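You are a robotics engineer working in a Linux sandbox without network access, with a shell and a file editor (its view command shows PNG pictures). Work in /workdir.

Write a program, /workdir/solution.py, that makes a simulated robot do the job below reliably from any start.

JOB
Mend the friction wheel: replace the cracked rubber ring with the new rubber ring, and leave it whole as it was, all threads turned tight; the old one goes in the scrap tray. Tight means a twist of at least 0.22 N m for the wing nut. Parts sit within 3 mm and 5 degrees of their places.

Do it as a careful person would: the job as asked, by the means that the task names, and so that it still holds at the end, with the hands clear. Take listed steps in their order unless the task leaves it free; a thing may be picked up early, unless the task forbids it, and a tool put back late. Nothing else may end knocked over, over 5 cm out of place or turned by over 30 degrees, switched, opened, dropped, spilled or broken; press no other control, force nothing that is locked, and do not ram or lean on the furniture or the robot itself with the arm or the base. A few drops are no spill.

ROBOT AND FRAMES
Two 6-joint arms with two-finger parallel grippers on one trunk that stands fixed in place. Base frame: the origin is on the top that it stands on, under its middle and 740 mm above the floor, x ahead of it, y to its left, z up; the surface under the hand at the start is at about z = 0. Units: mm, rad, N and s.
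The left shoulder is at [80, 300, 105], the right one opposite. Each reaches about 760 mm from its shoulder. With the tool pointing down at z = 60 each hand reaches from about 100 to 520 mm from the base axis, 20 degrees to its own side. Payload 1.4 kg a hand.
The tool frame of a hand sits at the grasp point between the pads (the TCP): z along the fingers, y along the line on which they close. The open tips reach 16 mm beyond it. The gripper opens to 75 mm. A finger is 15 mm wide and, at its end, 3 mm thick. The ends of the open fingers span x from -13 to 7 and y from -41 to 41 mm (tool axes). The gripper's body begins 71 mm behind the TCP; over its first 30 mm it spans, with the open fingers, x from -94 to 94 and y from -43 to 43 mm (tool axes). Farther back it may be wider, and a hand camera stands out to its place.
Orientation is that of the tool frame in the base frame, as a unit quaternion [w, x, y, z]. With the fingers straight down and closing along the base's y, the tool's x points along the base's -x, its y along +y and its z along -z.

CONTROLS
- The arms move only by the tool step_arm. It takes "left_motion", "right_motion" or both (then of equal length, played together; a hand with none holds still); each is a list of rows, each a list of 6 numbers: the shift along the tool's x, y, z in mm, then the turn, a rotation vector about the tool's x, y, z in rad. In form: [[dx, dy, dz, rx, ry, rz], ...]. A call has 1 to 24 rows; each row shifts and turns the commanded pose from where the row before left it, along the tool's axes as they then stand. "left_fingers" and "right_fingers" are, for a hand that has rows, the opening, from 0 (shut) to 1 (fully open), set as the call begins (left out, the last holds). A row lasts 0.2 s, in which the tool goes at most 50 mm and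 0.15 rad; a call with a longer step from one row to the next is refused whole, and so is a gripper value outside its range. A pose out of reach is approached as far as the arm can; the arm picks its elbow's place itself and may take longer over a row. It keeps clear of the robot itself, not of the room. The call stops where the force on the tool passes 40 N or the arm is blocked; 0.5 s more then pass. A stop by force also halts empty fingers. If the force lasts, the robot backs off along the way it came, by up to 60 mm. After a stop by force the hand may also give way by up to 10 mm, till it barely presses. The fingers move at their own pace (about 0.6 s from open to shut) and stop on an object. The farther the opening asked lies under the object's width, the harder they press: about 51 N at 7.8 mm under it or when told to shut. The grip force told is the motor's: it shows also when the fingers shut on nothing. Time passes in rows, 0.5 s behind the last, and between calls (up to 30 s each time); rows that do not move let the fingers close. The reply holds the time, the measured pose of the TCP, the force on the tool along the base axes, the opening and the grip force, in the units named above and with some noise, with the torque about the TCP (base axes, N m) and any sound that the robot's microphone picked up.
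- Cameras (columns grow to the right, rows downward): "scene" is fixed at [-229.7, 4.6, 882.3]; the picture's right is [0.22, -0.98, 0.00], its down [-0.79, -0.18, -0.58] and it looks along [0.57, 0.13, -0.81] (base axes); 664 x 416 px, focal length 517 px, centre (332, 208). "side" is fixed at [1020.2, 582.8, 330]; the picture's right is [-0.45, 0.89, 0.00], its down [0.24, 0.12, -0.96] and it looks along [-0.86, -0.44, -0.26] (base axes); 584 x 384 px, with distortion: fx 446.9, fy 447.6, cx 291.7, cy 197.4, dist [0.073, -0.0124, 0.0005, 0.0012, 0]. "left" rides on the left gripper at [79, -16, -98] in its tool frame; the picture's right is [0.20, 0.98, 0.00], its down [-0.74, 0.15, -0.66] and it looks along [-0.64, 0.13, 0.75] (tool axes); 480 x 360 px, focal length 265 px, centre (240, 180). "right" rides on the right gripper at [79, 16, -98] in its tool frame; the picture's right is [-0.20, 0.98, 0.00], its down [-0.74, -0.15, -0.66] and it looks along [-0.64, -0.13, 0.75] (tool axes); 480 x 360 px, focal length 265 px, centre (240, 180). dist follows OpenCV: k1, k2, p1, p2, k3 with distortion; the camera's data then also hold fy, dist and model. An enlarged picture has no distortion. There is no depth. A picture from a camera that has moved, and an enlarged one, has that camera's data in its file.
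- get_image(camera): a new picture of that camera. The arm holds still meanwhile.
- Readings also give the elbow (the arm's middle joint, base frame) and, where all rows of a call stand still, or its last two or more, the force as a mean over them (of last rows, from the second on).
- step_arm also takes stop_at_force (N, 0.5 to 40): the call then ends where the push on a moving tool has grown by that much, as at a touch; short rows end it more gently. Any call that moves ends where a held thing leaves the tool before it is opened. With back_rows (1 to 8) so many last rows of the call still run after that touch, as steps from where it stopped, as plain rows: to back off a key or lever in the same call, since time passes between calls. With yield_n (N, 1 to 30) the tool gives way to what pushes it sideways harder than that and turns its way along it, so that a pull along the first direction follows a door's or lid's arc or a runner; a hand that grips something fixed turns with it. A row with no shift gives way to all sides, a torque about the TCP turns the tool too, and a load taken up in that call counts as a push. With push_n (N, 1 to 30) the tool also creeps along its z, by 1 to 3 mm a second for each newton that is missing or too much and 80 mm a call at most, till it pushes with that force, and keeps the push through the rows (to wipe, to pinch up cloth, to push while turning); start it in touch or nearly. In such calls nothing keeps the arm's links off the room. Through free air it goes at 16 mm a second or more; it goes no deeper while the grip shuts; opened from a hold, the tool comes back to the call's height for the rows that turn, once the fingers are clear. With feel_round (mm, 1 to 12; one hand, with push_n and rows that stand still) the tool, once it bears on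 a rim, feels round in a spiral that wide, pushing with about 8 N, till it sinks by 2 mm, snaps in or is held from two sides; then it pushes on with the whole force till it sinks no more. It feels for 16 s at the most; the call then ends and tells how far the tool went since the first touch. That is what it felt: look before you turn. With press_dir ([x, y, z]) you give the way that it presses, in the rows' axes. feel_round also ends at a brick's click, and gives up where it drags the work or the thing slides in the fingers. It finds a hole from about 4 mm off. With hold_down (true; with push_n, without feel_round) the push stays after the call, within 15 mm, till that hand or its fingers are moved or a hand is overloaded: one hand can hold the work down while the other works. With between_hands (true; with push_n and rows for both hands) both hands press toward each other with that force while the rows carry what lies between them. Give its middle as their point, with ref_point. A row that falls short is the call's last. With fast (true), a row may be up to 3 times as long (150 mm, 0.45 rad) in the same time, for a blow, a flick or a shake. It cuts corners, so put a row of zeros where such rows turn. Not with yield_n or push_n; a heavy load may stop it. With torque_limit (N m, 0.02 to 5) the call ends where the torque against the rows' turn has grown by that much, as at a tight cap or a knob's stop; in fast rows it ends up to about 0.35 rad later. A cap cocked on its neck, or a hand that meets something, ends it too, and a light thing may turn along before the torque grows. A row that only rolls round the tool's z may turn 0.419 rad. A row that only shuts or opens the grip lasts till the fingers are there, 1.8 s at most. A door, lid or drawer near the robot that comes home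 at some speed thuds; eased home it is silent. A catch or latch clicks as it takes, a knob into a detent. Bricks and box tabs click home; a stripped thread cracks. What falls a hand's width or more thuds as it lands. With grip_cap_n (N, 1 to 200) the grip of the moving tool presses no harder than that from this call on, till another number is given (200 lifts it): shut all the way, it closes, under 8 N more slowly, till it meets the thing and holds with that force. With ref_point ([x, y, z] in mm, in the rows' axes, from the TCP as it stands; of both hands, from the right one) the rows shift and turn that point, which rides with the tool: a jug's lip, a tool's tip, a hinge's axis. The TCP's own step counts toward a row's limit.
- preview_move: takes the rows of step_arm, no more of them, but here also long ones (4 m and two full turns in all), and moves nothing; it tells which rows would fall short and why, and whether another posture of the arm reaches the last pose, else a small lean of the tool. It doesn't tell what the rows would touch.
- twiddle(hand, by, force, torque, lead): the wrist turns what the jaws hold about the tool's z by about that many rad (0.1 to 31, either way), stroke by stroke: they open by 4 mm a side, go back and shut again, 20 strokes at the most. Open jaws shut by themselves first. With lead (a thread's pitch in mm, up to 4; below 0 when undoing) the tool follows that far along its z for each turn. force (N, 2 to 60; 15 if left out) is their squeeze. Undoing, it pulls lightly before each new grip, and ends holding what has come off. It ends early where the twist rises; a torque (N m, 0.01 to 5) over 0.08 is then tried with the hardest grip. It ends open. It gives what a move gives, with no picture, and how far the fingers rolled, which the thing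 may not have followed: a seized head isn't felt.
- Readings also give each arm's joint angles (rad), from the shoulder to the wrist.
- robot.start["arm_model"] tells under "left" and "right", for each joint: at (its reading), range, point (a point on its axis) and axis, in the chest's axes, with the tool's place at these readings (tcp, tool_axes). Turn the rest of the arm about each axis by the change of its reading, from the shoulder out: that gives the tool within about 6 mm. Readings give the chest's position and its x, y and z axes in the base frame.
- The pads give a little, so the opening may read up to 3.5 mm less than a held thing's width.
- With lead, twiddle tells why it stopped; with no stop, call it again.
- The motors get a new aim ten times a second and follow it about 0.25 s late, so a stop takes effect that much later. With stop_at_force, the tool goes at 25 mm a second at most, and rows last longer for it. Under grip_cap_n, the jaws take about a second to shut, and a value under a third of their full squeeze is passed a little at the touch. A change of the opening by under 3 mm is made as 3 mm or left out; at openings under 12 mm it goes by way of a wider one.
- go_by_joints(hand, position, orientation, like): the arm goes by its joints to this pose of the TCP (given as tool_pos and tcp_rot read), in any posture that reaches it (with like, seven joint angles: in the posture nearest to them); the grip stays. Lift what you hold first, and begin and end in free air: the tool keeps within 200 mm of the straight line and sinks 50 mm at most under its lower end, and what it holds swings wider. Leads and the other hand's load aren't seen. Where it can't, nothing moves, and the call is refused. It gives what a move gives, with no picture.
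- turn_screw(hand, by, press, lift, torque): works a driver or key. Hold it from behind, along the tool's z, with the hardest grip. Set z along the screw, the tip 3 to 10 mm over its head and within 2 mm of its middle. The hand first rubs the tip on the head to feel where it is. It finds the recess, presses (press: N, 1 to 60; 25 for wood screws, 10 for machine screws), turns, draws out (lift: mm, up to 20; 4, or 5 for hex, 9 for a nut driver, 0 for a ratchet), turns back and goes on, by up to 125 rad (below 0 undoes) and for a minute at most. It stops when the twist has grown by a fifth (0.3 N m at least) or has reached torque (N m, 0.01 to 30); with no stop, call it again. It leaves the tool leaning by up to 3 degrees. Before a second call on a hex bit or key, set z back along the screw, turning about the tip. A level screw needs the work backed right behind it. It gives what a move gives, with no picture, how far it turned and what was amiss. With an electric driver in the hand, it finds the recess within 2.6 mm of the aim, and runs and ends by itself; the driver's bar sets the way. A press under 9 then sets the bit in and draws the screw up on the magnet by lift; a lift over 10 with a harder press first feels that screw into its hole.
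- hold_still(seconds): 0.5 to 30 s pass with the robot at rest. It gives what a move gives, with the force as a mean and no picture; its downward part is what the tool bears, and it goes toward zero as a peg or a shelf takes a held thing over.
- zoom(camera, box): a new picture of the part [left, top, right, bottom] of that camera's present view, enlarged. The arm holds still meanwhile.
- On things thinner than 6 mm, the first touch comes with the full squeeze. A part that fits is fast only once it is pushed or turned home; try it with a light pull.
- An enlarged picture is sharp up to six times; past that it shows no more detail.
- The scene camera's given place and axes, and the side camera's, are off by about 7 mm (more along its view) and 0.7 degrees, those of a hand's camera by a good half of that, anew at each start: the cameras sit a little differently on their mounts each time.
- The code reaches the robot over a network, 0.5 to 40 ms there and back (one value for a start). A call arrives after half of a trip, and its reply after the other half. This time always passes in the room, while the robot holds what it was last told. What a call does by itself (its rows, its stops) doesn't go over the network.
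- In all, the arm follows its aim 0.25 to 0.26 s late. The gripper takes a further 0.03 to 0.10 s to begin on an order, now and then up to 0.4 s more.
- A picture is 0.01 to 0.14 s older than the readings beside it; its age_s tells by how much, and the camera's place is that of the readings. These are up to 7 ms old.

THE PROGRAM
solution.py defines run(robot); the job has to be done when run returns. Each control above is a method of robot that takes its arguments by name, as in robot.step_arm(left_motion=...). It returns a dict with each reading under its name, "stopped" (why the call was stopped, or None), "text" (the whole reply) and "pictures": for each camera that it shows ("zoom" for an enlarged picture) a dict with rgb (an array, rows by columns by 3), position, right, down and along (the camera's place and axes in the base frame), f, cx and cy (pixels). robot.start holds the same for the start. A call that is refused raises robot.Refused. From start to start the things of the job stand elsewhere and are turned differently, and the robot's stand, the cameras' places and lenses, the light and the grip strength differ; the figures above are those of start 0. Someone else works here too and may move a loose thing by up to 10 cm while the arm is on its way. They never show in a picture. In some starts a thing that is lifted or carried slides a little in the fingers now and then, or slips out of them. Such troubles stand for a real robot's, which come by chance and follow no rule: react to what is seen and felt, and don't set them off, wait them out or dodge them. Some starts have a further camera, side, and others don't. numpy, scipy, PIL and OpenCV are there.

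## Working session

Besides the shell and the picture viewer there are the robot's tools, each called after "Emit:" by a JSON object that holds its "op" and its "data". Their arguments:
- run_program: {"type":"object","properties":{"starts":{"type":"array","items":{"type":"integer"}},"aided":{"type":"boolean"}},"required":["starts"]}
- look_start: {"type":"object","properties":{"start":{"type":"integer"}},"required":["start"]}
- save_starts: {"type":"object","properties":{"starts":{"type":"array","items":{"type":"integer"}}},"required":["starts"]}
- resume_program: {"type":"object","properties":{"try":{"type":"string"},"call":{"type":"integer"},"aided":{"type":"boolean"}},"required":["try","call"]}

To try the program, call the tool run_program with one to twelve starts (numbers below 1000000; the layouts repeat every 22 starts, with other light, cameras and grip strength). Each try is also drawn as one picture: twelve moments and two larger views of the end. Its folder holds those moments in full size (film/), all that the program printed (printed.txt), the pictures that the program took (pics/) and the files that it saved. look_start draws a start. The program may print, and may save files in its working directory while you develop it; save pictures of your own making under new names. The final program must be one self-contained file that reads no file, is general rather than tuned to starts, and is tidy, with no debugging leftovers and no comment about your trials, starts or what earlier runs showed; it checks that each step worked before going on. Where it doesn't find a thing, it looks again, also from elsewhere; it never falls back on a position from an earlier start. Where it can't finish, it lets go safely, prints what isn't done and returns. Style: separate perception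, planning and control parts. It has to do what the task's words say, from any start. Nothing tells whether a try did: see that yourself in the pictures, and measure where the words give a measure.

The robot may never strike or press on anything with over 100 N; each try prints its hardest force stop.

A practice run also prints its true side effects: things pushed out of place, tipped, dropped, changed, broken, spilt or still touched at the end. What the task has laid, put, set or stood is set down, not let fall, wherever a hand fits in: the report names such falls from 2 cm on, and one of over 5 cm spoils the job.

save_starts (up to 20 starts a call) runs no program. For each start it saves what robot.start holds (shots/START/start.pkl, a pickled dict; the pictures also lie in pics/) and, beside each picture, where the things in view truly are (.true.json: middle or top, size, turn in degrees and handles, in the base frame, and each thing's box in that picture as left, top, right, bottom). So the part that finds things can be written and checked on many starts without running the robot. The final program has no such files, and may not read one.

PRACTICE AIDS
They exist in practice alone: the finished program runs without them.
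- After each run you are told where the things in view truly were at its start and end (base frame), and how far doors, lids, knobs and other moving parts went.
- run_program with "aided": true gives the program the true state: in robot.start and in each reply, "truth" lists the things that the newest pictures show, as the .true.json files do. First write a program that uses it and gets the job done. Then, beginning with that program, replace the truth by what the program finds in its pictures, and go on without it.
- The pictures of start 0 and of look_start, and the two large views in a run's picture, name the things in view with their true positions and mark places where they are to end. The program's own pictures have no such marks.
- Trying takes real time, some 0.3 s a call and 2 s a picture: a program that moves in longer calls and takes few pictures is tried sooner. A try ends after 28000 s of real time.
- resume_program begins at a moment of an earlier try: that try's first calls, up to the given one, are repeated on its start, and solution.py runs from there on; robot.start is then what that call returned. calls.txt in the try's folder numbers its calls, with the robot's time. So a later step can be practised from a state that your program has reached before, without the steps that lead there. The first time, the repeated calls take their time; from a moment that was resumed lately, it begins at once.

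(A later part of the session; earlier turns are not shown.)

View /workdir/dev/a.png

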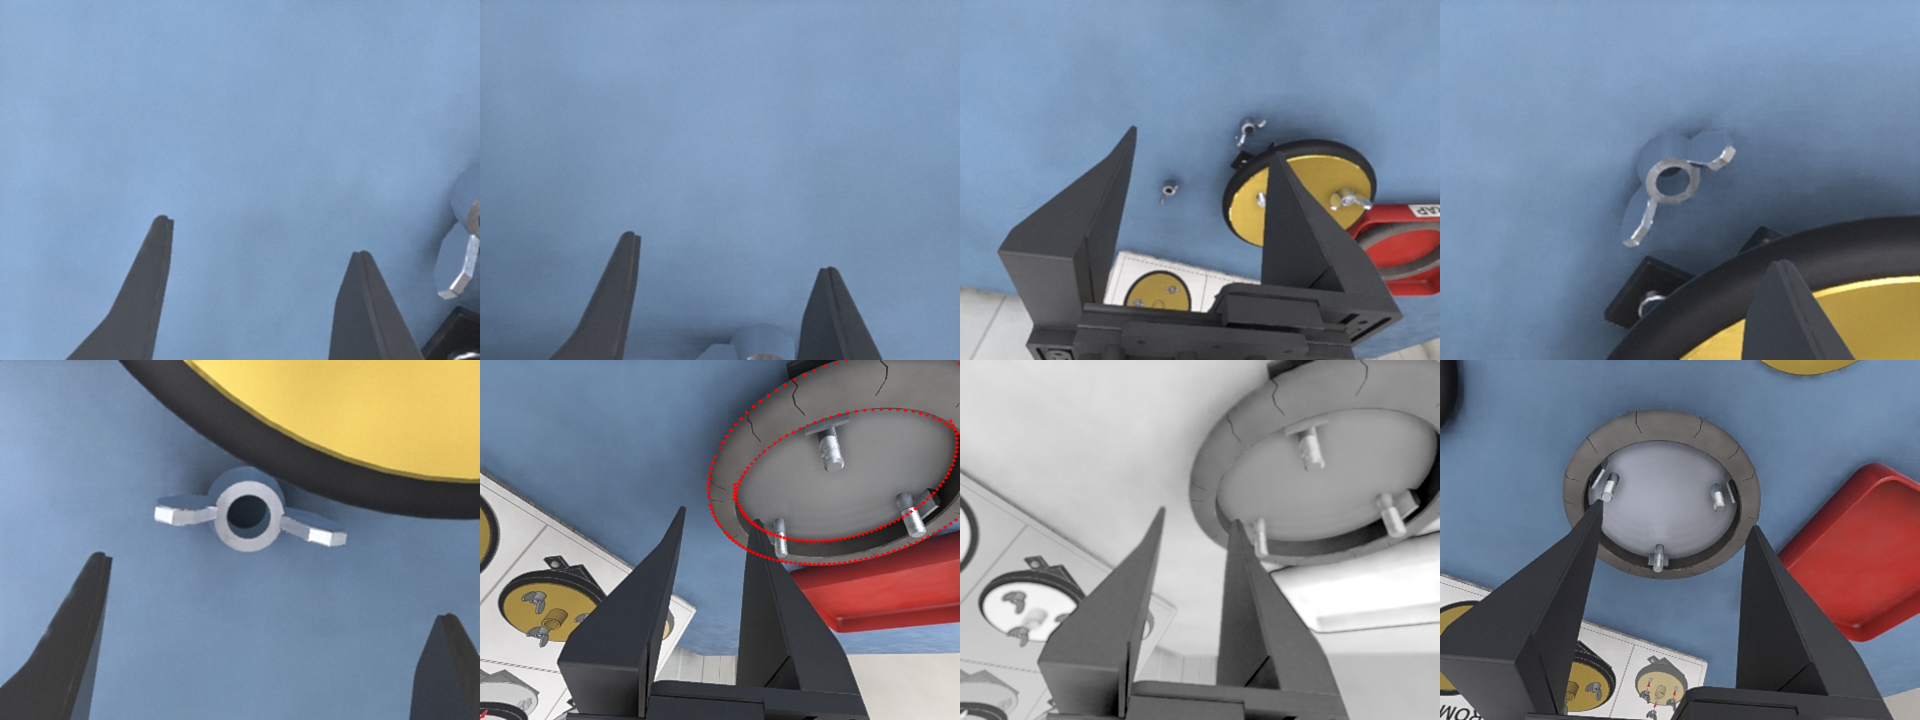

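```bash
cd /workdir && ls && wc -l src/* && cat src/p4.py
```

```text
__pycache__
dev
pics
runs
shots
solution.py
solution_020_final.py
src
src_018
src_020
src_023
src_030
src_032
start0
  129 src/p0.py
  540 src/p1.py
  343 src/p2.py
  394 src/p3.py
  523 src/p4.py
 1929 total

# --------------------------------------------------------------------------------------
# The job
# --------------------------------------------------------------------------------------

# Offsets to try in turn when a part comes to rest on a stud instead of going over it.
NEAR_MISSES = [np.zeros(3)] + [radius * direction(angle) for radius in (1.6, 3.0) for angle in np.radians([0, 180, 60, 240, 120, 300])]
HUB_WIDTH, HUB_OPENING = 26.5, 45.0
NUT_LIKENESS = 0.67


class Job:
    def __init__(self, robot):
        self.link = Link(robot)
        self.arm, self.helper = Arm(self.link, "left"), Arm(self.link, "right")
        self.shoulders = [self.arm.kinematics.shoulder, self.helper.kinematics.shoulder]
        self.table = Table(self.shoulders)
        self.scene_balance = colour_balance(robot.start["pictures"]["scene"]["rgb"])
        self.first_scene = Picture(robot.start["pictures"]["scene"], self.scene_balance)
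        self.studs, self.threaded = {}, {}

    @property
    def wheel(self):
        return self.table.things["wheel"]

    def steps(self):
        return [("find the wheel", self.get_ready), ("find the tray", self.survey), ("find the new ring", self.fetch_new_ring),
                ("find room for the clamp plate", self.reserve_room),
                *[(f"take off {nut}", partial(self.take_off_nut, nut)) for nut in NUTS],
                ("take off the clamp plate", self.take_off_plate),
                ("lay the cracked ring in the scrap tray", self.scrap_old_ring),
                ("seat the new ring", self.seat_new_ring),
                ("put the clamp plate back", self.seat_plate),
                *[(f"screw {nut} back on", partial(self.screw_on_nut, nut)) for nut in NUTS],
                *[(f"check that {nut} is tight", partial(self.screw_on_nut, nut)) for nut in NUTS],
                ("check the mended wheel", self.inspect)]

    def attempt(self, step, tries=6):
        for left in reversed(range(tries)):
            try:
                return step()
            except Missed as miss:
                DEBUG.p('MISSED', miss)  # dev
                if isinstance(miss, Slipped):
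                    self.table.place(miss.name, miss.pose)
                    self.threaded.pop(miss.name, None)
                if not left:
                    raise Failed(str(miss))

    # Looking

    def look(self, arm):
        """A picture of the table, past what the hand holds."""
        picture = arm.look().past(ring_hulls(arm.pose @ arm.load) if arm.holds in RING_MASKS else [])
        self.table.note(picture)
        return picture

    def scene(self):
        return Picture(self.link.call("get_image", camera="scene")["pictures"]["scene"], self.scene_balance)

    def viewpoints(self, arm, name):
        """Where to look for a thing: where it last was, where the scene camera spots it, then all round."""
        if name in self.table.things:
            yield viewpoint(arm.kinematics, self.table.position(name), FINDERS[name].height)
        for take_picture in (lambda: self.first_scene, self.scene)[name in self.table.things:]:
            spot = FINDERS[name].spot(take_picture())
            if spot.score > 0.06:
                yield viewpoint(arm.kinematics, spot.pose[:3, 3], FINDERS[name].height)
        yield from lookouts(arm.kinematics)

    def locate(self, arm, name):
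        """Finds a thing with a hand's camera."""
        finder = FINDERS[name]
        for view in self.viewpoints(arm, name):
            arm.travel(view, FULL_OPENING, roughly=True)
            picture = self.look(arm)
            spot = finder.spot(picture)
            better = viewpoint(arm.kinematics, spot.pose[:3, 3], finder.height)
            if spot.score > 0.1 and apart(better[:3, 3], view[:3, 3]) > 35:
                arm.travel(better, roughly=True)
                picture = self.look(arm)
                spot = finder.spot(picture)
            near = spot.pose if spot.score > 0.1 else self.table.things.get(name)
            pose = None if near is None else finder.find(picture, near)
            DEBUG.p('locate', name, '%.2f' % spot.score, DEBUG.desc(pose), DEBUG.truth(name))  # dev
            if pose is not None:
                self.table.place(name, pose)
                return pose
        raise Missed(f"the {name} is nowhere to be seen")

    def lies_at(self, name, place, slack):
        """Looks whether a large thing lies level at a place, within so many mm to the side."""
        off = invert(place) @ self.locate(self.arm, name)
        DEBUG.p('lies at', to_step(off)[:3], np.degrees(tilt_of(off)))  # dev
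        return np.abs(off[:2, 3]).max() < slack and abs(off[2, 3]) < 10 and tilt_of(off) < 0.08

    def look_at_nut(self, name, ground, size=35.0):
        """An enlarged picture of a point of the ground, past what else might be taken for this nut."""
        return self.arm.look(ground + [0, 0, NUT_H], size).past(self.table.hulls(name, ground[2]))

    def locate_nut(self, name):
        """Finds a loose nut: from close by if it should stand on the free table, else by a search."""
        arm, place = self.arm, self.table.position(name)
        for roll in (0.0, 1.2) if self.table.lies_free(name) else ():
            arm.travel(grip_from_above(flat(place), arm.azimuth(place) + roll, 55), NUT_OPENING)
            nut = find_nut(self.look_at_nut(name, place), place, 20)
            DEBUG.p('locate', name, DEBUG.desc(nut), DEBUG.nut(arm))  # dev
            if nut is not None:
                return nut
        return self.search_nut(name)

    def search_nut(self, name):
        """Looks over the wheel and the table, in widening rounds, for a nut that may lie in any way."""
        arm, last = self.arm, at_height(self.table.position(name), 0)
        rounds = [radius * direction(arm.azimuth(last) + angle) for radius in (110, 230) for angle in np.arange(6) * np.pi / 3]
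        for aim in last + np.array([np.zeros(3)] + rounds):
            view = viewpoint(arm.kinematics, aim)
            if self.table.headroom()[cells(view[:3, 3])] < HAND_R:
                continue
            arm.travel(view, FULL_OPENING, roughly=True)
            picture = self.look(arm)
            for ground, within in ((aim, 140), (at_height(self.wheel[:3, 3], NUT_SEAT), PLATE_R)):
                spot = spot_stray_nut(picture.past(self.table.hulls(name, ground[2])), ground, within)
                if spot.score > 0.3 and self.table.in_the_open(spot.pose[:3, 3]):
                    match = match_nut(self.look_at_nut(name, spot.pose[:3, 3], 45), spot.pose[:3, 3])
                    DEBUG.p('search', name, '%.2f %.2f' % (spot.score, match.score), DEBUG.desc(match.pose), DEBUG.things('wing nut'))  # dev
                    if match.score > NUT_LIKENESS:
                        return match.pose
        raise Failed(f"{name} is nowhere to be seen")

    # Getting ready

    def get_ready(self):
        """Chooses the arm that is nearer to the wheel and calibrates it on views of the wheel."""
        spot = spot_wheel(self.first_scene)
        if spot.score < 0.1:
            self.arm.retreat()
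            self.helper.retreat()
            spot = spot_wheel(self.scene())
        self.arm, self.helper = sorted((self.arm, self.helper), key=lambda arm: apart(arm.kinematics.shoulder, spot.pose[:3, 3]))
        arm, sightings = self.arm, []
        self.helper.retreat()
        arm.calibrate_camera()
        wheel = self.locate(arm, "wheel")
        centre = wheel[:3, 3]
        for roll, height, lean in ((0, 105, 0), (0.9, 102, 0), (1.7, 102, 0), (0, 115, 0.3), (-0.9, 102, 0), (-1.7, 102, 0)):
            arm.move(tool_down(centre + [0, 0, height], arm.azimuth(centre) + roll, lean), rest=2, opening=30)
            picture = arm.look(centre + [0, 0, NUT_SEAT], 85)
            seen = find_wheel(picture, spot_wheel(picture).pose)
            DEBUG.p('wheel', DEBUG.desc(seen))  # dev
            if seen is not None:
                seen = facing(seen, yaw_of(wheel) + wrap(yaw_of(seen) - yaw_of(wheel), 2 * np.pi / 3))
                sightings.append((arm.reached, invert(picture.pose) @ seen))
        if len(sightings) < 4:
            raise Missed("the wheel shows too poorly")
        self.table = Table(self.shoulders)
        self.table.place("wheel", arm.calibrate_joints(sightings, wheel))
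        self.table.place("old ring", self.wheel @ shift(z=DISC_TOP))
        self.table.place("plate", self.wheel @ shift(z=PLATE_SEAT))
        for name, stud in zip(NUTS, STUDS):
            self.table.place(name, self.wheel @ shift(*at_height(stud, NUT_SEAT)))

    def survey(self):
        self.table.note(self.first_scene)
        self.locate(self.arm, "tray")
        for view in lookouts(self.arm.kinematics):
            self.arm.travel(view, FULL_OPENING, roughly=True)
            self.look(self.arm)

    def fetch_new_ring(self):
        """Finds the new ring; if it lies before the other arm, that one brings it nearer."""
        arm, helper, name = self.arm, self.helper, "new ring"
        if not helper.holds:
            try:
                ring = self.locate(arm, name)
                if apart(ring[:3, 3], helper.position) > 170 and apart(ring[:3, 3], arm.kinematics.shoulder) < 560:
                    return ring
            except Missed:
                self.table.things.pop(name, None)
            arm.retreat()
            helper.calibrate_camera()
            self.pick_ring(helper, name, self.locate(helper, name), flat(self.handover_place(name)))
        place = flat(self.handover_place(name))
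        self.put_ring(helper, name, place, 20)
        helper.retreat()
        return self.locate(arm, name)

    def handover_place(self, name):
        return self.free_place(name, np.mean(self.shoulders, 0) + [150, 0, 0], self.shoulders, 480)

    # Lifting and setting down

    def draw_clear(self, arm):
        """If the thing in the hand lies on the table partly under the wheel's rim, slides it out."""
        held = (arm.pose @ arm.load)[:3, 3]
        away = at_height(held - self.wheel[:3, 3], 0)
        overlap = RING_R + RADII[arm.holds] + 8 - np.linalg.norm(away)
        if overlap > 0 and held[2] < (DISC_TOP if arm.holds in NUTS else RING_H / 2):
            arm.move(shift(*at_height(away * overlap / np.linalg.norm(away), 6)) @ arm.aim, pace=6)

    def free_place(self, name, near, shoulders, reach):
        place = self.table.parking_place(name, near, shoulders, reach)
        if place is None:
            raise Failed(f"there is no room on the table for the {name}")
        return place

    def reserve_room(self):
        place = self.free_place("plate", self.wheel[:3, 3], [self.arm.kinematics.shoulder], 370)
        self.table.place("plate's place", flat(place))

    def set_down(self, name, pose):
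        arm = self.arm
        arm.travel(shift(z=18) @ arm.holding_at(pose))
        gap = arm.lower(arm.holding_at(pose))
        DEBUG.state(arm, 'set down %s gap %.1f' % (name, gap), name=name)  # dev
        if abs(gap) > 10:
            self.table.low &= apart(GRID, pose[:3, 3]) > RADII[name]
            raise Missed(f"the {name} didn't come to rest on the table")
        self.table.place(name, shift(z=gap) @ pose)
        arm.release(arm.opening + 16)

    def park(self, name):
        """Sets the thing in the hand down on a free part of the table."""
        arm = self.arm
        held = arm.pose @ arm.load
        place = self.free_place(name, held[:3, 3], [arm.kinematics.shoulder], 370)
        self.set_down(name, flat(place, yaw_of(held) + arm.azimuth(place) - heading_of(arm.pose)))

    # Loose nuts

    def stand_nut(self, name):
        """Brings a loose nut to stand on a free part of the table, wherever and however it lies."""
        arm, stud = self.arm, self.studs[name]
        if not arm.holds and apart(self.table.position(name), stud) < 25:
            with suppress(Gone):
                Wrench(arm, name, stud, STUD_TOP - 2).undo()
        for _ in range(6):
            if arm.holds:
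                self.put_nut_down(name)
            nut = self.locate_nut(name)
            self.table.place(name, nut)
            if stands_ready(arm, self.table, name):
                return nut
            if tilt_of(nut) > 3 and not can_right(arm, self.table, name):
                self.table.place(name, nut @ spin(np.pi))
            self.take_stray_nut(name)
        raise Missed(f"{name} doesn't come to stand")

    def take_stray_nut(self, name):
        arm, nut, tried = self.arm, self.table.things[name], []
        ground = at_height(apply(nut, BOSS), ground_under(nut))
        while len(tried) < 4 and (grip := plan_nut_grip(arm, self.table, name, tried)):
            tried.append(grip.tool)
            if not arm.travel(shift(z=56) @ grip.tool, grip.opening, roughly=True):
                continue
            match = match_nut(self.look_at_nut(name, ground), ground)
            error = shift(*at_height(apply(match.pose, BOSS) - ground, 0) * (match.score > NUT_LIKENESS))
            arm.settle(shift(z=52) @ error @ grip.tool, 1.0)
            gap = arm.lower(error @ grip.tool)
            DEBUG.state(arm, 'stray %.2f %s lean %.2f room %.0f gap %.1f' % (match.score, error[:2, 3], tilt_of(grip.tool) - np.pi, self.table.finger_room(apply(grip.tool, finger_points(grip.opening)), name), gap), name=name)  # dev
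            if abs(gap) < 10:
                arm.move(shift(z=gap - 5) @ error @ grip.tool)
                arm.grasp(name, shift(z=gap) @ error @ nut, 23, 14.5)
                self.draw_clear(arm)
                arm.rise()
                DEBUG.state(arm, 'stray up', name=name)  # dev
                return
        raise Missed(f"the fingers don't get at {name}")

    def put_nut_down(self, name):
        """Sets the nut in the hand down upright if the grip allows that, else so that it can be stood up next."""
        arm, lying = self.arm, self.table.things[name]
        righting = righting_grip(lying).tool
        if tilt_of(lying) < 1:
            self.park(name)
        elif np.allclose((righting @ arm.load)[:3, :3], lying[:3, :3], atol=0.15):
            self.set_down(name, grounded(righted(righting) @ arm.load))
        else:
            self.set_down(name, plan_righting_place(arm, self.table, name))

    # Taking the wheel apart

    def take_off_nut(self, name):
        arm = self.arm
        if name not in self.studs:
            self.studs[name] = self.sight_stud(NUTS.index(name))
            self.threaded[name] = Wrench(arm, name, self.studs[name], NUT_SEAT)
        if name in self.threaded:
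            self.threaded[name].undo()
            DEBUG.state(arm, 'off at %.1f' % self.threaded[name].height, name=name)  # dev
            del self.threaded[name]
            arm.rise()
            arm.refit_load(fit_held_nut, arm.look(apply(arm.pose, [0, 0, 12]), 20))
        self.stand_nut(name)

    def sight_stud(self, index):
        """The place of a stud as it is seen from the posture that works its nut."""
        arm, stud = self.arm, apply(self.wheel, STUDS[index])
        arm.travel(grip_from_above(flat(stud), arm.azimuth(stud), TRAVEL_HEIGHT), NUT_OPENING)
        picture = arm.look(apply(self.wheel, [0, 0, NUT_SEAT]), 85)
        fit = fit_outlines(picture, self.wheel, wheel_outlines(range(index, 3)), [8, 4, 2], [3, 3, 3, 0.01, 0.01, 0.01])
        DEBUG.p('stud', fit.support, fit.seen, apply(fit.pose, STUDS[index]) - stud)  # dev
        return apply(fit.pose, STUDS[index]) if fit.holds() else stud

    def pick_plate(self, plate):
        arm = self.arm
        grip = grip_from_above(plate, arm.azimuth(plate[:3, 3]), PLATE_H + GRIP_HEIGHT)
        arm.travel(grip @ shift(z=-25), HUB_OPENING)
        plate = fit_plate(arm.look(), plate)
        DEBUG.p('close', DEBUG.desc(plate), DEBUG.truth('plate'))  # dev
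        if plate is None:
            raise Missed("the plate isn't where it was")
        grip = grip_from_above(plate, heading_of(grip), PLATE_H + GRIP_HEIGHT)
        arm.move(grip, pace=10)
        arm.settle(grip, 1.0)
        arm.grasp("plate", plate, HUB_WIDTH)
        arm.lift()
        DEBUG.state(arm, 'plate up', name='plate')  # dev

    def take_off_plate(self):
        arm = self.arm
        self.table.things.pop("plate's place", None)
        if not arm.holds:
            plate = self.locate(arm, "plate")
            if self.table.lies_free("plate"):
                return
            self.pick_plate(plate)
        arm.refit_load(fit_plate, arm.look())
        self.park("plate")
        self.locate(arm, "plate")
        if not self.table.lies_free("plate"):
            raise Missed("the plate doesn't lie free on the table")

    # The rings

    def pick_ring(self, arm, name, ring, target):
        """Takes a ring by its wall, in a grasp that suits the target."""
        plan = plan_ring_move(arm, self.table, name, ring, target)
        if plan is None:
            raise Failed(f"the {arm.side} arm can't take the {name} to its place")
        held, ring = plan
        DEBUG.p('plan', name, DEBUG.plan, 'roll %.0f' % np.degrees(wrap(yaw_of(ring) - arm.azimuth(ring[:3, 3]))))  # dev
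        arm.travel(ring @ shift(z=35) @ invert(held), RING_OPENING)
        seen = fit_ring(arm.look(), ring, RING_MASKS[name])
        DEBUG.p('close', DEBUG.desc(seen), DEBUG.truth(name))  # dev
        if seen is None:
            raise Missed(f"the {name} isn't where it was")
        ring = facing(seen, yaw_of(ring))
        grip = ring @ invert(held)
        arm.move(grip, pace=10)
        arm.settle(grip, 1.2)
        arm.grasp(name, ring, RING_H)
        self.draw_clear(arm)
        arm.lift()
        DEBUG.state(arm, 'ring up', name=name)  # dev

    def put_ring(self, arm, name, place, slack=10):
        """Sets the ring in the hand down; it may meet its place so many mm too high or too low."""
        put = best_ring_turn(arm, self.table, name, place, arm.load).plan
        if put is None:
            raise Failed(f"the {arm.side} arm can't bring the {name} to its place")
        arm.travel(shift(z=40) @ arm.holding_at(put))
        arm.refit_load(partial(fit_ring, mask=RING_MASKS[name]), arm.look())
        arm.settle(shift(z=34) @ arm.holding_at(put), 1.0)
        gap = arm.lower(arm.holding_at(put), slack + 10)
        DEBUG.state(arm, 'put %s gap %.1f' % (name, gap), name=name)  # dev
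        if abs(gap) > slack:
            raise Missed(f"the {name} didn't go down into its place")
        self.table.place(name, shift(z=gap) @ put)
        arm.release(RING_H + 12)
        arm.rise()

    def tray_floor(self):
        return self.locate(self.arm, "tray") @ shift(z=TRAY_FLOOR)

    def scrap_old_ring(self):
        arm, name = self.arm, "old ring"
        if not arm.holds:
            floor = self.tray_floor()
            if self.lies_at(name, floor, 28):
                return
            self.pick_ring(arm, name, self.table.things[name], floor)
        self.put_ring(arm, name, self.tray_floor(), 14)
        if not self.lies_at(name, self.tray_floor(), 28):
            raise Missed("the cracked ring doesn't lie in the tray")

    def seat_new_ring(self):
        arm, name, seat = self.arm, "new ring", self.wheel @ shift(z=DISC_TOP)
        if not arm.holds:
            self.pick_ring(arm, name, self.fetch_new_ring(), seat)
        self.put_ring(arm, name, seat)
        if not self.lies_at(name, seat, 3.5):
            raise Missed("the new ring doesn't sit true")

    # Putting the wheel together

    def put_plate(self):
        """Lowers the plate in the hand over the studs."""
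        arm = self.arm
        for offset in NEAR_MISSES:
            seats = [shift(*offset) @ self.wheel @ shift(z=PLATE_SEAT) @ spin(angle) for angle in STUD_ANGLES]
            seat = min(seats, key=lambda seat: abs(wrap(heading_of(arm.holding_at(seat)) - arm.azimuth(seat[:3, 3]))))
            (arm.move if offset.any() else arm.travel)(shift(z=24) @ arm.holding_at(seat))
            arm.refit_load(fit_plate, arm.look())
            arm.settle(shift(z=18) @ arm.holding_at(seat))
            gap = arm.lower(arm.holding_at(seat))
            DEBUG.state(arm, 'plate gap %.1f' % gap, name='plate')  # dev
            if abs(gap) < 4:
                self.table.place("plate", seat)
                arm.release(HUB_OPENING)
                return
        raise Missed("the plate doesn't go over the studs")

    def seat_plate(self):
        if not self.arm.holds:
            self.pick_plate(self.locate(self.arm, "plate"))
        self.put_plate()
        if not self.lies_at("plate", self.wheel @ shift(z=PLATE_SEAT), 6):
            raise Missed("the plate doesn't sit true")

    def pick_nut(self, name):
        arm, nut = self.arm, self.stand_nut(name)
        arm.move(shift(z=24) @ pickup_grip(arm, nut))
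        arm.trim()
        nut = find_nut(arm.look(apply(nut, [0, 0, NUT_H]), 25), nut[:3, 3], 8)
        DEBUG.p('close', DEBUG.desc(nut), DEBUG.nut(arm))  # dev
        if nut is None:
            raise Missed(f"{name} isn't where it was")
        nut = facing(nut, heading_of(arm.aim) + wrap(yaw_of(nut) - heading_of(arm.aim), np.pi))
        grip = grip_from_above(nut, yaw_of(nut), GRIP_HEIGHT - 1)
        arm.move(grip, pace=8)
        arm.settle(grip)
        arm.grasp(name, nut, NUT_WIDTH)

    def start_nut(self, name):
        """Sets the nut in the hand on its stud and turns it until a pull shows that the thread has caught."""
        arm, stud = self.arm, self.studs[name]
        azimuth = arm.azimuth(stud)

        def holding(place, height, roll):
            return arm.holding_at(flat(place + [0, 0, height], azimuth + roll))

        arm.travel(holding(stud, STUD_TOP + 26, ROLL_LIMIT))
        for offset in NEAR_MISSES:
            arm.refit_load(fit_held_nut, arm.look(apply(arm.pose, [0, 0, 12]), 20))
            place = stud
            for _ in range(2):
                arm.settle(holding(place + offset, STUD_TOP + 26, ROLL_LIMIT), 1.0, 2)
                seen = fit_stud(arm.look(place + [0, 0, STUD_TOP], 30), place)
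                DEBUG.p('stud', None if seen is None else seen - stud)  # dev
                place = place if seen is None else seen
            place = place + offset
            arm.move(holding(place, STUD_TOP + 5, ROLL_LIMIT), pace=10)
            arm.settle(holding(place, STUD_TOP + 4, ROLL_LIMIT), 0.6)
            gap = arm.lower(holding(place, STUD_TOP, ROLL_LIMIT))
            DEBUG.state(arm, 'nut gap %.1f' % gap, place + [0, 0, STUD_TOP + GRIP_HEIGHT], name=name)  # dev
            arm.move(holding(place, STUD_TOP + gap - 8, -np.pi / 2), swing=0.14, rest=0)
            rest = arm.position[2]
            arm.move(shift(z=18) @ arm.aim)
            DEBUG.state(arm, 'pull %.1f' % (arm.position[2] - rest), place + [0, 0, STUD_TOP + GRIP_HEIGHT], name=name)  # dev
            if arm.position[2] < rest + 3:
                arm.holds = None
                return
            arm.move(holding(stud, STUD_TOP + 26, -np.pi / 2), rest=0)
            arm.move(holding(stud, STUD_TOP + 26, ROLL_LIMIT))
        raise Missed(f"{name} doesn't take the thread")

    def screw_on_nut(self, name):
        arm = self.arm
        if name in self.threaded:
            self.threaded[name].engage(0.3)
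        else:
            self.pick_nut(name)
            self.start_nut(name)
            self.threaded[name] = Wrench(arm, name, self.studs[name], STUD_TOP - 2.8)
            self.table.place(name, self.threaded[name].nut)
        wrench = self.threaded[name]
        wrench.tighten()
        DEBUG.state(arm, 'tight at %.1f' % wrench.height, name=name)  # dev
        if wrench.height > NUT_SEAT + 2.5:
            wrench.undo()
            del self.threaded[name]
            raise Missed(f"{name} jams before it is down")
        wrench.height = NUT_SEAT
        arm.release(NUT_OPENING)

    def inspect(self):
        """Looks whether the plate and all three nuts are in their places."""
        arm, unseen = self.arm, np.ones(3, bool)
        for aside in (0, 45, -45):
            arm.travel(shift(*aside * direction(arm.azimuth(self.wheel[:3, 3]) + np.pi / 2)) @ viewpoint(arm.kinematics, self.wheel[:3, 3]), FULL_OPENING)
            fit = fit_outlines(arm.look(), self.wheel, wheel_outlines(range(3)), [6, 3, 2], [3, 3, 3, 0.02, 0.02, 0.02])
            DEBUG.p('inspect', fit.support, fit.seen, to_step(invert(self.wheel) @ fit.pose))  # dev
            unseen &= ~(fit.holds() & (fit.support[3:] >= 10))
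            if not unseen.any():
                return
        raise Failed("the wheel doesn't look whole")

    def let_go(self):
        """Sets down what a hand still holds, and draws the hands back."""
        for arm in (self.arm, self.helper):
            if arm.holds:
                arm.lower(shift(z=-(arm.pose @ arm.load)[2, 3]) @ arm.pose)
            arm.release(max(arm.opening, min(arm.opening + 15, HUB_OPENING)))
            arm.retreat()


def run(robot):
    job = Job(robot)
    steps = job.steps()
    steps = DEBUG.begin(job, steps)  # dev
    try:
        while steps:
            DEBUG.step(job, steps)  # dev
            job.attempt(steps[0][1])
            steps.pop(0)
    except (Failed, robot.Refused) as failure:
        print(f"Stopped, as {failure}. Not done: {'; '.join(name for name, _ in steps)}.")
        DEBUG.p('FAILED', failure)  # dev
    try:
        job.attempt(job.let_go)
    except (Failed, robot.Refused) as failure:
        print(f"The hands are not clear, as {failure}.")
```

```bash
cd /workdir && cat src/p2.py
```

```text
# --------------------------------------------------------------------------------------
# Planning: the arm's kinematics
# --------------------------------------------------------------------------------------

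JOINTS = [0, 1, 3, 4, 5, 6]
ELBOW, PITCH_JOINTS, LEAST_BEND = 2, slice(1, 4), 0.3


class Kinematics:
    """Where an arm's six joints put its tool, and how to set them for a pose."""

    def __init__(self, model, chest):
        self.axes = np.array(model["axis"])[JOINTS] @ chest[:3, :3].T
        self.axes /= np.linalg.norm(self.axes, axis=1, keepdims=True)
        self.points = apply(chest, np.array(model["point"])[JOINTS])
        self.rest, self.limits = np.array(model["at"])[JOINTS], np.array(model["range"])[JOINTS]
        self.limits[ELBOW, 0] = LEAST_BEND
        self.tool = chest @ frame(orthonormal(np.array(model["tool_axes"]).T), model["tcp"])
        self.shoulder = at_height(self.points[0], 0)

    def azimuth(self, point):
        return np.arctan2(point[1] - self.shoulder[1], point[0] - self.shoulder[0])

    def forward_with_slopes(self, angles):
        pose, axes, points = np.eye(4), [], []
        for axis, point, angle in zip(self.axes, self.points, angles - self.rest):
            axes.append(pose[:3, :3] @ axis)
            points.append(apply(pose, point))
            rotation = turn(axis * angle)
            pose = pose @ frame(rotation, point - rotation @ point)
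        pose = pose @ self.tool
        return pose, np.c_[np.cross(axes, pose[:3, 3] - points), axes].T

    def forward(self, angles):
        return self.forward_with_slopes(angles)[0]

    def inverse(self, target, angles=None):
        """The angles for a pose, whatever their limits; None beyond the arm's length."""
        if angles is None:
            azimuth = self.azimuth(target[:3, 3])
            angles = self.rest + np.array([azimuth, 0, 0, 0, 0, wrap(heading_of(target) - azimuth)]) * self.axes[:, 2]
        weights = np.array([1, 1, 1, 200, 200, 200.0])
        for _ in range(30):
            pose, slopes = self.forward_with_slopes(angles)
            error = weights * np.r_[target[:3, 3] - pose[:3, 3], cv2.Rodrigues(target[:3, :3] @ pose[:3, :3].T)[0][:, 0]]
            if np.linalg.norm(error) < 0.01:
                return angles
            slopes = weights[:, None] * slopes
            change = np.linalg.solve(slopes.T @ slopes + 4 * np.eye(6), slopes.T @ error)
            angles = angles + change * min(1, 0.4 / np.abs(change).max())
        return None

    def allows(self, angles, margin):
        return angles is not None and np.all(np.abs(angles - self.limits.mean(1)) < np.ptp(self.limits, axis=1) / 2 - margin)

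    def leaning(self, target, lean):
        """This pose with its fingers leaning away from the shoulder."""
        axis = direction(self.azimuth(target[:3, 3]) - np.pi / 2)
        return frame(turn(lean * axis) @ target[:3, :3], target[:3, 3])


def straight_path(kinematics, start, target, pivot, pace, swing):
    """Tool poses that take a point of the tool along a straight line and keep the wrist within its range."""
    ends = np.array([apply(start, pivot), apply(target, pivot)])
    rolls = [wrap(heading_of(pose) - kinematics.azimuth(end)) for pose, end in zip((start, target), ends)]
    leans = [spin(-heading_of(pose)) @ pose for pose in (start, target)]
    tilt = to_step(invert(leans[0]) @ leans[1])[3:]

    def pose_at(part):
        point = ends[0] + part * (ends[1] - ends[0])
        heading = kinematics.azimuth(point) + rolls[0] + part * (rolls[1] - rolls[0])
        rotation = turn([0, 0, heading]) @ leans[0][:3, :3] @ turn(part * tilt)
        return frame(rotation, point - rotation @ pivot)

    samples = [pose_at(part) for part in np.linspace(0, 1, 9)]
    steps = np.array([to_step(invert(first) @ second) for first, second in zip(samples, samples[1:])])
    longest = max(np.linalg.norm(steps[:, :3], axis=1).max() / pace, np.linalg.norm(steps[:, 3:], axis=1).max() / swing)
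    count = max(1, int(np.ceil(8 * longest - 0.01)))
    return [pose_at(part / count) for part in range(1, count + 1)]


def joint_rows(kinematics, start, target, fast):
    """The rows from one set of angles to another, so many that none is too long and only the last joint moves fast."""
    longest = np.array([49, 0.148]) * (3 if fast else 1)
    for count in itertools.count(max(1, int(np.ceil(np.abs(target - start)[:-1].max() / 0.13)))):
        poses = [kinematics.forward(angles) for angles in np.linspace(start, target, count + 1)]
        steps = np.array([to_step(invert(first) @ second) for first, second in zip(poses, poses[1:])])
        if np.all(np.linalg.norm(steps.reshape(-1, 2, 3), axis=2) < longest):
            return np.where(np.abs(steps) < [0.02] * 3 + [1e-4] * 3, 0.0, steps).tolist()


def viewpoint(kinematics, place, height=220.0):
    """A tool pose in easy reach whose camera, at up to this height, sees a place clear of the fingers."""
    azimuth, distance = kinematics.azimuth(place), np.clip(apart(place, kinematics.shoulder), 180, 800)
    for height in np.arange(height, 190, -20):
        for lean in np.arange(0, 0.7, 0.05):
            tool = tool_down([0, 0, 0], azimuth, lean)
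            eye = kinematics.shoulder + (distance - height * np.tan(0.5 + lean)) * direction(azimuth) + [0, 0, height]
            tool = shift(*(eye - apply(tool, [79, 0, -98]))) @ tool
            angles = kinematics.inverse(tool) if (tool[:3, 3] - kinematics.shoulder) @ direction(azimuth) > 120 else None
            if kinematics.allows(angles, 0.05) and angles[ELBOW] > 0.8:
                return tool
    return tool


def lookouts(kinematics):
    """Tool poses near the shoulder that between them look over the arm's part of the table."""
    inwards = -np.sign(kinematics.shoulder[1])
    return [tool_down(kinematics.shoulder + 200 * direction(inwards * azimuth) + [0, 0, 170], inwards * (azimuth + roll), 0.15)
            for azimuth, roll in ((-0.1, -0.8), (0.0, 0.0), (0.6, 0.0), (0.8, 0.5))]


# --------------------------------------------------------------------------------------
# Planning: room on the table, and grasps
# --------------------------------------------------------------------------------------

NUTS = ["nut 1", "nut 2", "nut 3"]
RADII = {"wheel": RING_R, "old ring": RING_R, "new ring": RING_R, "plate": PLATE_R, "plate's place": PLATE_R,
         **dict.fromkeys(NUTS, WING_R)}
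# The upright solids of each thing: middle, inner and outer radius, and top.
SOLIDS = {"wheel": [((0, 0), -1, DISC_R, DISC_TOP)] + [(stud[:2], -1, 10, STUD_TOP) for stud in STUDS],
          "tray": [((0, 0), 92, TRAY_HALF, TRAY_RIM)], "plate": [((0, 0), -1, PLATE_R, PLATE_H), ((0, 0), -1, HUB_R, HUB_TOP)],
          **dict.fromkeys(RING_MASKS, [((0, 0), 60, RING_R, RING_H)]), **dict.fromkeys(NUTS, [((0, 0), -1, WING_R, 2 * NUT_H)])}
HAND_POINTS, HAND_R = np.array([(55, 0, -85), (-55, 0, -85), (-45, 0, -200)]), 50.0
MAST_R = 50.0
GRIP_HEIGHT = TIP + 3
RING_OPENING, NUT_OPENING = 34.0, 30.0


class Table:
    """The known things, and the cells of the grid that are seen to hold nothing tall."""

    def __init__(self, shoulders):
        self.things, self.shoulders = {}, shoulders
        self.low = np.any([apart(GRID, shoulder) < 150 for shoulder in shoulders], 0)

    def note(self, picture):
        self.low |= from_above(picture, "table", 0)

    def place(self, name, pose):
        self.things[name] = pose
        self.low |= self.distance(name, GRID) < 25

    def position(self, name):
        return self.things[name][:3, 3]

    def distance(self, name, points):
        if name == "tray":
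            return np.abs(apply(invert(self.things[name]), points)[..., :2]).max(-1) - TRAY_HALF
        return apart(points, self.position(name)) - RADII[name]

    def room(self, points, but):
        """How far these points are from the known things."""
        return np.min([self.distance(name, points) for name in self.things if name not in but], 0)

    def lies_free(self, name):
        """Whether a thing lies level on the bare table, clear of the others."""
        pose = self.things[name]
        return pose[2, 3] < 12 and tilt_of(pose) < 0.08 and self.room(pose[:3, 3], [name]) > RADII[name] + 8

    def hulls(self, name, ground):
        """What may be taken for a stray nut that lies on the table or, with the ground at its height, on the plate."""
        things = self.things
        hulls = [apply(things[nut], round_hull((0, 0), (12, 0), (WING_R + 4, 10), (WING_R + 4, 21))) for nut in NUTS if nut != name]
        if ground > DISC_TOP:
            hulls += [apply(things["wheel"], round_hull(stud, (HOLE_R, NUT_SEAT), (HOLE_R, STUD_TOP + 1))) for stud in STUDS]
            return hulls + ring_hulls(things["wheel"], np.array([(PLATE_R - 1, NUT_SEAT), (2 * PLATE_R, NUT_SEAT)]))
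        tray = [(x * (TRAY_HALF + 5), y * (TRAY_HALF + 5), z) for x in (-1, 1) for y in (-1, 1) for z in (15, TRAY_RIM)]
        wheel = round_hull((0, 0), (RING_R + 3, DISC_TOP), (RING_R + 3, PLATE_SEAT), (PLATE_R - 15, STUD_TOP))
        return hulls + [apply(things["tray"], tray), apply(things["wheel"], wheel)] + ring_hulls(things["new ring"])

    def finger_room(self, points, but):
        """How far sideways the nearest of these points is from anything that stands higher than it."""
        rooms = [np.inf]
        for name in self.things.keys() & SOLIDS.keys() - {but}:
            local = apply(invert(self.things[name]), points)
            for middle, inner, outer, top in SOLIDS[name]:
                radii = np.linalg.norm(local[local[:, 2] < top - 4, :2] - middle, np.inf if name == "tray" else 2, axis=1)
                rooms.extend(np.maximum(inner - radii, radii - outer))
        return min(rooms)

    def clearance(self, ignored):
        """For each cell, how far it is from any unseen patch that is wider than so many cells."""
        low = cv2.morphologyEx(self.low.astype(np.uint8), cv2.MORPH_CLOSE, np.ones((ignored, ignored), np.uint8))
        return np.minimum(CELL * cv2.distanceTransform(low, cv2.DIST_L2, 5), apart(GRID, [0, 0]) - MAST_R)

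    def in_the_open(self, point):
        """Whether a point of the table is seen to be clear of tall things and of the robot."""
        return self.clearance(7)[cells(point)] > 0 and apart(point, [[0, 0, 0], *self.shoulders]).min() > 130

    def headroom(self):
        return self.clearance(15)

    def corridor_room(self, name, points, headings):
        """The room beside a hand that leans in low, from these headings, on a thing at these points."""
        corridor = points + np.multiply.outer([0, 50, 100, 150], direction(headings))
        return np.minimum(self.room(corridor, [name, "plate's place"]), self.clearance(7)[cells(corridor)] + 15).min(0)

    def parking_place(self, name, near, shoulders, reach):
        """The free place for a thing that lies nearest to a point and within reach of these shoulders."""
        room, footing, headroom = self.room(GRID, [name]) - RADII[name], self.clearance(7) - RADII[name], self.headroom()
        distances = np.array([apart(GRID, shoulder) for shoulder in shoulders])
        for squeeze in (0, 10, 20):
            free = (room > 37 - squeeze) & (footing > 30 - squeeze) & (headroom > 125 - squeeze)
            free &= (distances.min(0) > 205 - squeeze) & (distances.max(0) < reach + squeeze)
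            if free.any():
                return GRID[free][apart(GRID[free], near).argmin()]
        return None


def cells(points):
    indices = np.round((np.asarray(points) - GRID[0, 0])[..., :2] / CELL).astype(int)
    return tuple(np.moveaxis(np.clip(indices, 0, np.array(GRID.shape[:2]) - 1), -1, 0))


def finger_points(opening):
    """Points on the outer faces of the fingers, in the tool's frame."""
    return np.array([(x, side * (opening / 2 + y), z) for side in (-1, 1)
                     for x, y, z in ((6, 2, 16), (-5, 2, 16), (-15, 2, 5), (-25, 2, -8), (6, 7, -8),
                                     (-33, 2, -22), (8, 10, -22), (-38, 2, -30), (10, 11, -27))])


def grip_from_above(part, heading, height=GRIP_HEIGHT):
    """The tool pose that is square on a nut or on the plate's hub."""
    return facing(part, heading) @ tool_down([0, 0, height], 0.0)


def pickup_grip(arm, nut):
    """The grip along the wings of a standing nut that needs the least roll."""
    azimuth = arm.azimuth(nut[:3, 3])
    return grip_from_above(nut, azimuth + wrap(yaw_of(nut) - azimuth, np.pi))


def stands_ready(arm, table, name):
    """Whether a nut stands on the bare table with room for the fingers."""
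    fingers = apply(pickup_grip(arm, table.things[name]), finger_points(NUT_OPENING))
    return table.lies_free(name) and table.finger_room(fingers, name) > 2


def ring_in_hand(lean, side):
    """A ring's pose in the tool's frame when its wall is gripped on this side."""
    tool = tool_down(np.zeros(3), 0.0, lean)
    return invert(shift(*([0, side * RING_WALL_R, RING_H / 2 + 1] - 10 * tool[:3, 2])) @ tool)


Choice = namedtuple("Choice", "cost plan")


def best_ring_turn(arm, table, name, place, held):
    """Of the turns of a held ring at a place, the reachable one that leaves the hand the most room."""
    headroom, choices = table.headroom(), []
    for roll in np.radians(np.arange(-90, 91, 10)):
        pose = facing(place, arm.azimuth(place[:3, 3]) + roll)
        tool = pose @ invert(held)
        room = table.finger_room(apply(tool, finger_points(RING_OPENING)), name)
        overhead = np.clip(HAND_R + 50 - headroom[cells(apply(tool, HAND_POINTS))], 0, None).mean()
        choices.append(Choice(10 * abs(roll) + 2 * max(0, 25 - room) + 10 * max(0, -room) + overhead, pose))
    for choice in sorted(choices, key=lambda choice: choice.cost):
        if all(arm.solve(shift(z=rise) @ choice.plan @ invert(held), margin=0.03) is not None for rise in (45, -8)):
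            return choice
    return Choice(np.inf, None)


def plan_ring_move(arm, table, name, source, target):
    """The grasp that suits both places best, with the ring's turn at the source; None if there is none."""
    best_cost, best = np.inf, None
    for lean in (0.0, 0.15, 0.3, 0.45, 0.55, 0.65, 0.72):
        for side in (-1, 1):
            held = ring_in_hand(lean, side)
            if 40 * lean < best_cost:
                pick, put = (best_ring_turn(arm, table, name, place, held) for place in (source, target))
                if 40 * lean + pick.cost + put.cost < best_cost:
                    best_cost, best = 40 * lean + pick.cost + put.cost, (held, pick.plan)
                    DEBUG.plan = (lean, side, round(pick.cost), round(put.cost))  # dev
    return best


# A fallen nut is taken by the tips of its wings with a leaning hand, which then rolls half round to stand it up.
RIGHTING_LEANS, RIGHTING_ROLL = (-0.6, 0.8), np.radians(105)
BOSS, WING_TIPS = np.array([0, 0, 8.0]), np.array([0, 0, 15.7])
NutGrip = namedtuple("NutGrip", "tool opening")


def ground_under(nut):
    return NUT_SEAT if nut[2, 3] > DISC_TOP else 0.0


def nut_grip(nut, angle, lean, ahead=0.0):
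    """The grip with the fingertips on the ground. Along the wings it closes on the boss, across them on their tips."""
    across, heading = abs(np.sin(angle)), yaw_of(nut) + angle
    middle, opening = apply(nut, BOSS + across * (WING_TIPS - BOSS)), 32 + 16 * across
    tool = tool_down(middle + ahead * direction(heading), heading, lean) @ shift(x=-6 * lean)
    spare = apply(tool, finger_points(opening))[:, 2].min() - ground_under(nut)
    return NutGrip(tool @ shift(z=spare / np.cos(lean)), opening)


def righting_grip(nut):
    return nut_grip(nut, -np.pi / 2, RIGHTING_LEANS[0])


def righted(tool):
    """The pose in which a righting grip sets its nut down."""
    return tool_down(at_height(tool[:3, 3], 22), heading_of(tool) + np.pi, RIGHTING_LEANS[1])


def can_right(arm, table, name):
    tool = righting_grip(table.things[name]).tool
    return (all(arm.solve(shift(z=rise) @ pose) is not None for pose in (tool, righted(tool)) for rise in (-5, 80))
            and table.corridor_room(name, table.position(name), heading_of(tool)) > 35)


def plan_nut_grip(arm, table, name, failed):
    """The reachable grip on a stray nut that leaves the fingers the most room and is unlike the failed tool poses."""
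    nut, choices = table.things[name], []
    fallen = tilt_of(nut) > 1
    if fallen and not failed and can_right(arm, table, name):
        return righting_grip(nut)
    for angle, lean, ahead in itertools.product(np.arange(24) * np.pi / 12, (-0.3, 0.0, 0.3, 0.55, 0.75), (-4, 0, 4)):
        grip = nut_grip(nut, angle, lean, ahead)
        swept = np.r_[finger_points(grip.opening), finger_points(grip.opening - 14)]
        room = table.finger_room(apply(grip.tool, swept), name)
        awkward = 6 * abs(lean) + abs(ahead) + 3 * abs(np.sin(2 * angle)) + 2 * abs(abs(np.sin(angle)) - fallen)
        like_failed = sum(np.allclose(grip.tool[:3, :3], tool[:3, :3], atol=0.2) for tool in failed)
        if room > -4:
            choices.append(Choice(awkward + 8 * like_failed - 1.5 * min(room, 8), grip))
    for _, grip in sorted(choices, key=lambda choice: choice.cost):
        if all(arm.solve(shift(z=rise) @ grip.tool, margin=0.08) is not None for rise in (-15, 56)):
            return grip
    return None


def plan_righting_place(arm, table, name):
    """Where and how to lay the fallen nut in the hand so that there is room to stand it up."""
    points, choices = GRID[np.abs(apart(GRID, arm.kinematics.shoulder) - 290) < 80], []
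    lying = tool_down(np.zeros(3), 0.0) @ arm.load
    for side in (-1, 1):
        headings = arm.azimuth(points.T) + side * RIGHTING_ROLL
        costs = apart(points, arm.position) - 10 * np.minimum(table.corridor_room(name, points, headings), 70)
        best = costs.argmin()
        pose = grounded(flat(points[best], headings[best] + np.pi / 2 - yaw_of(lying)) @ shift(*-lying[:3, 3]) @ lying)
        choices.append(Choice(costs[best] + 1000 * (arm.solve(arm.holding_at(pose)) is None), pose))
    return min(choices, key=lambda choice: choice.cost).plan
```

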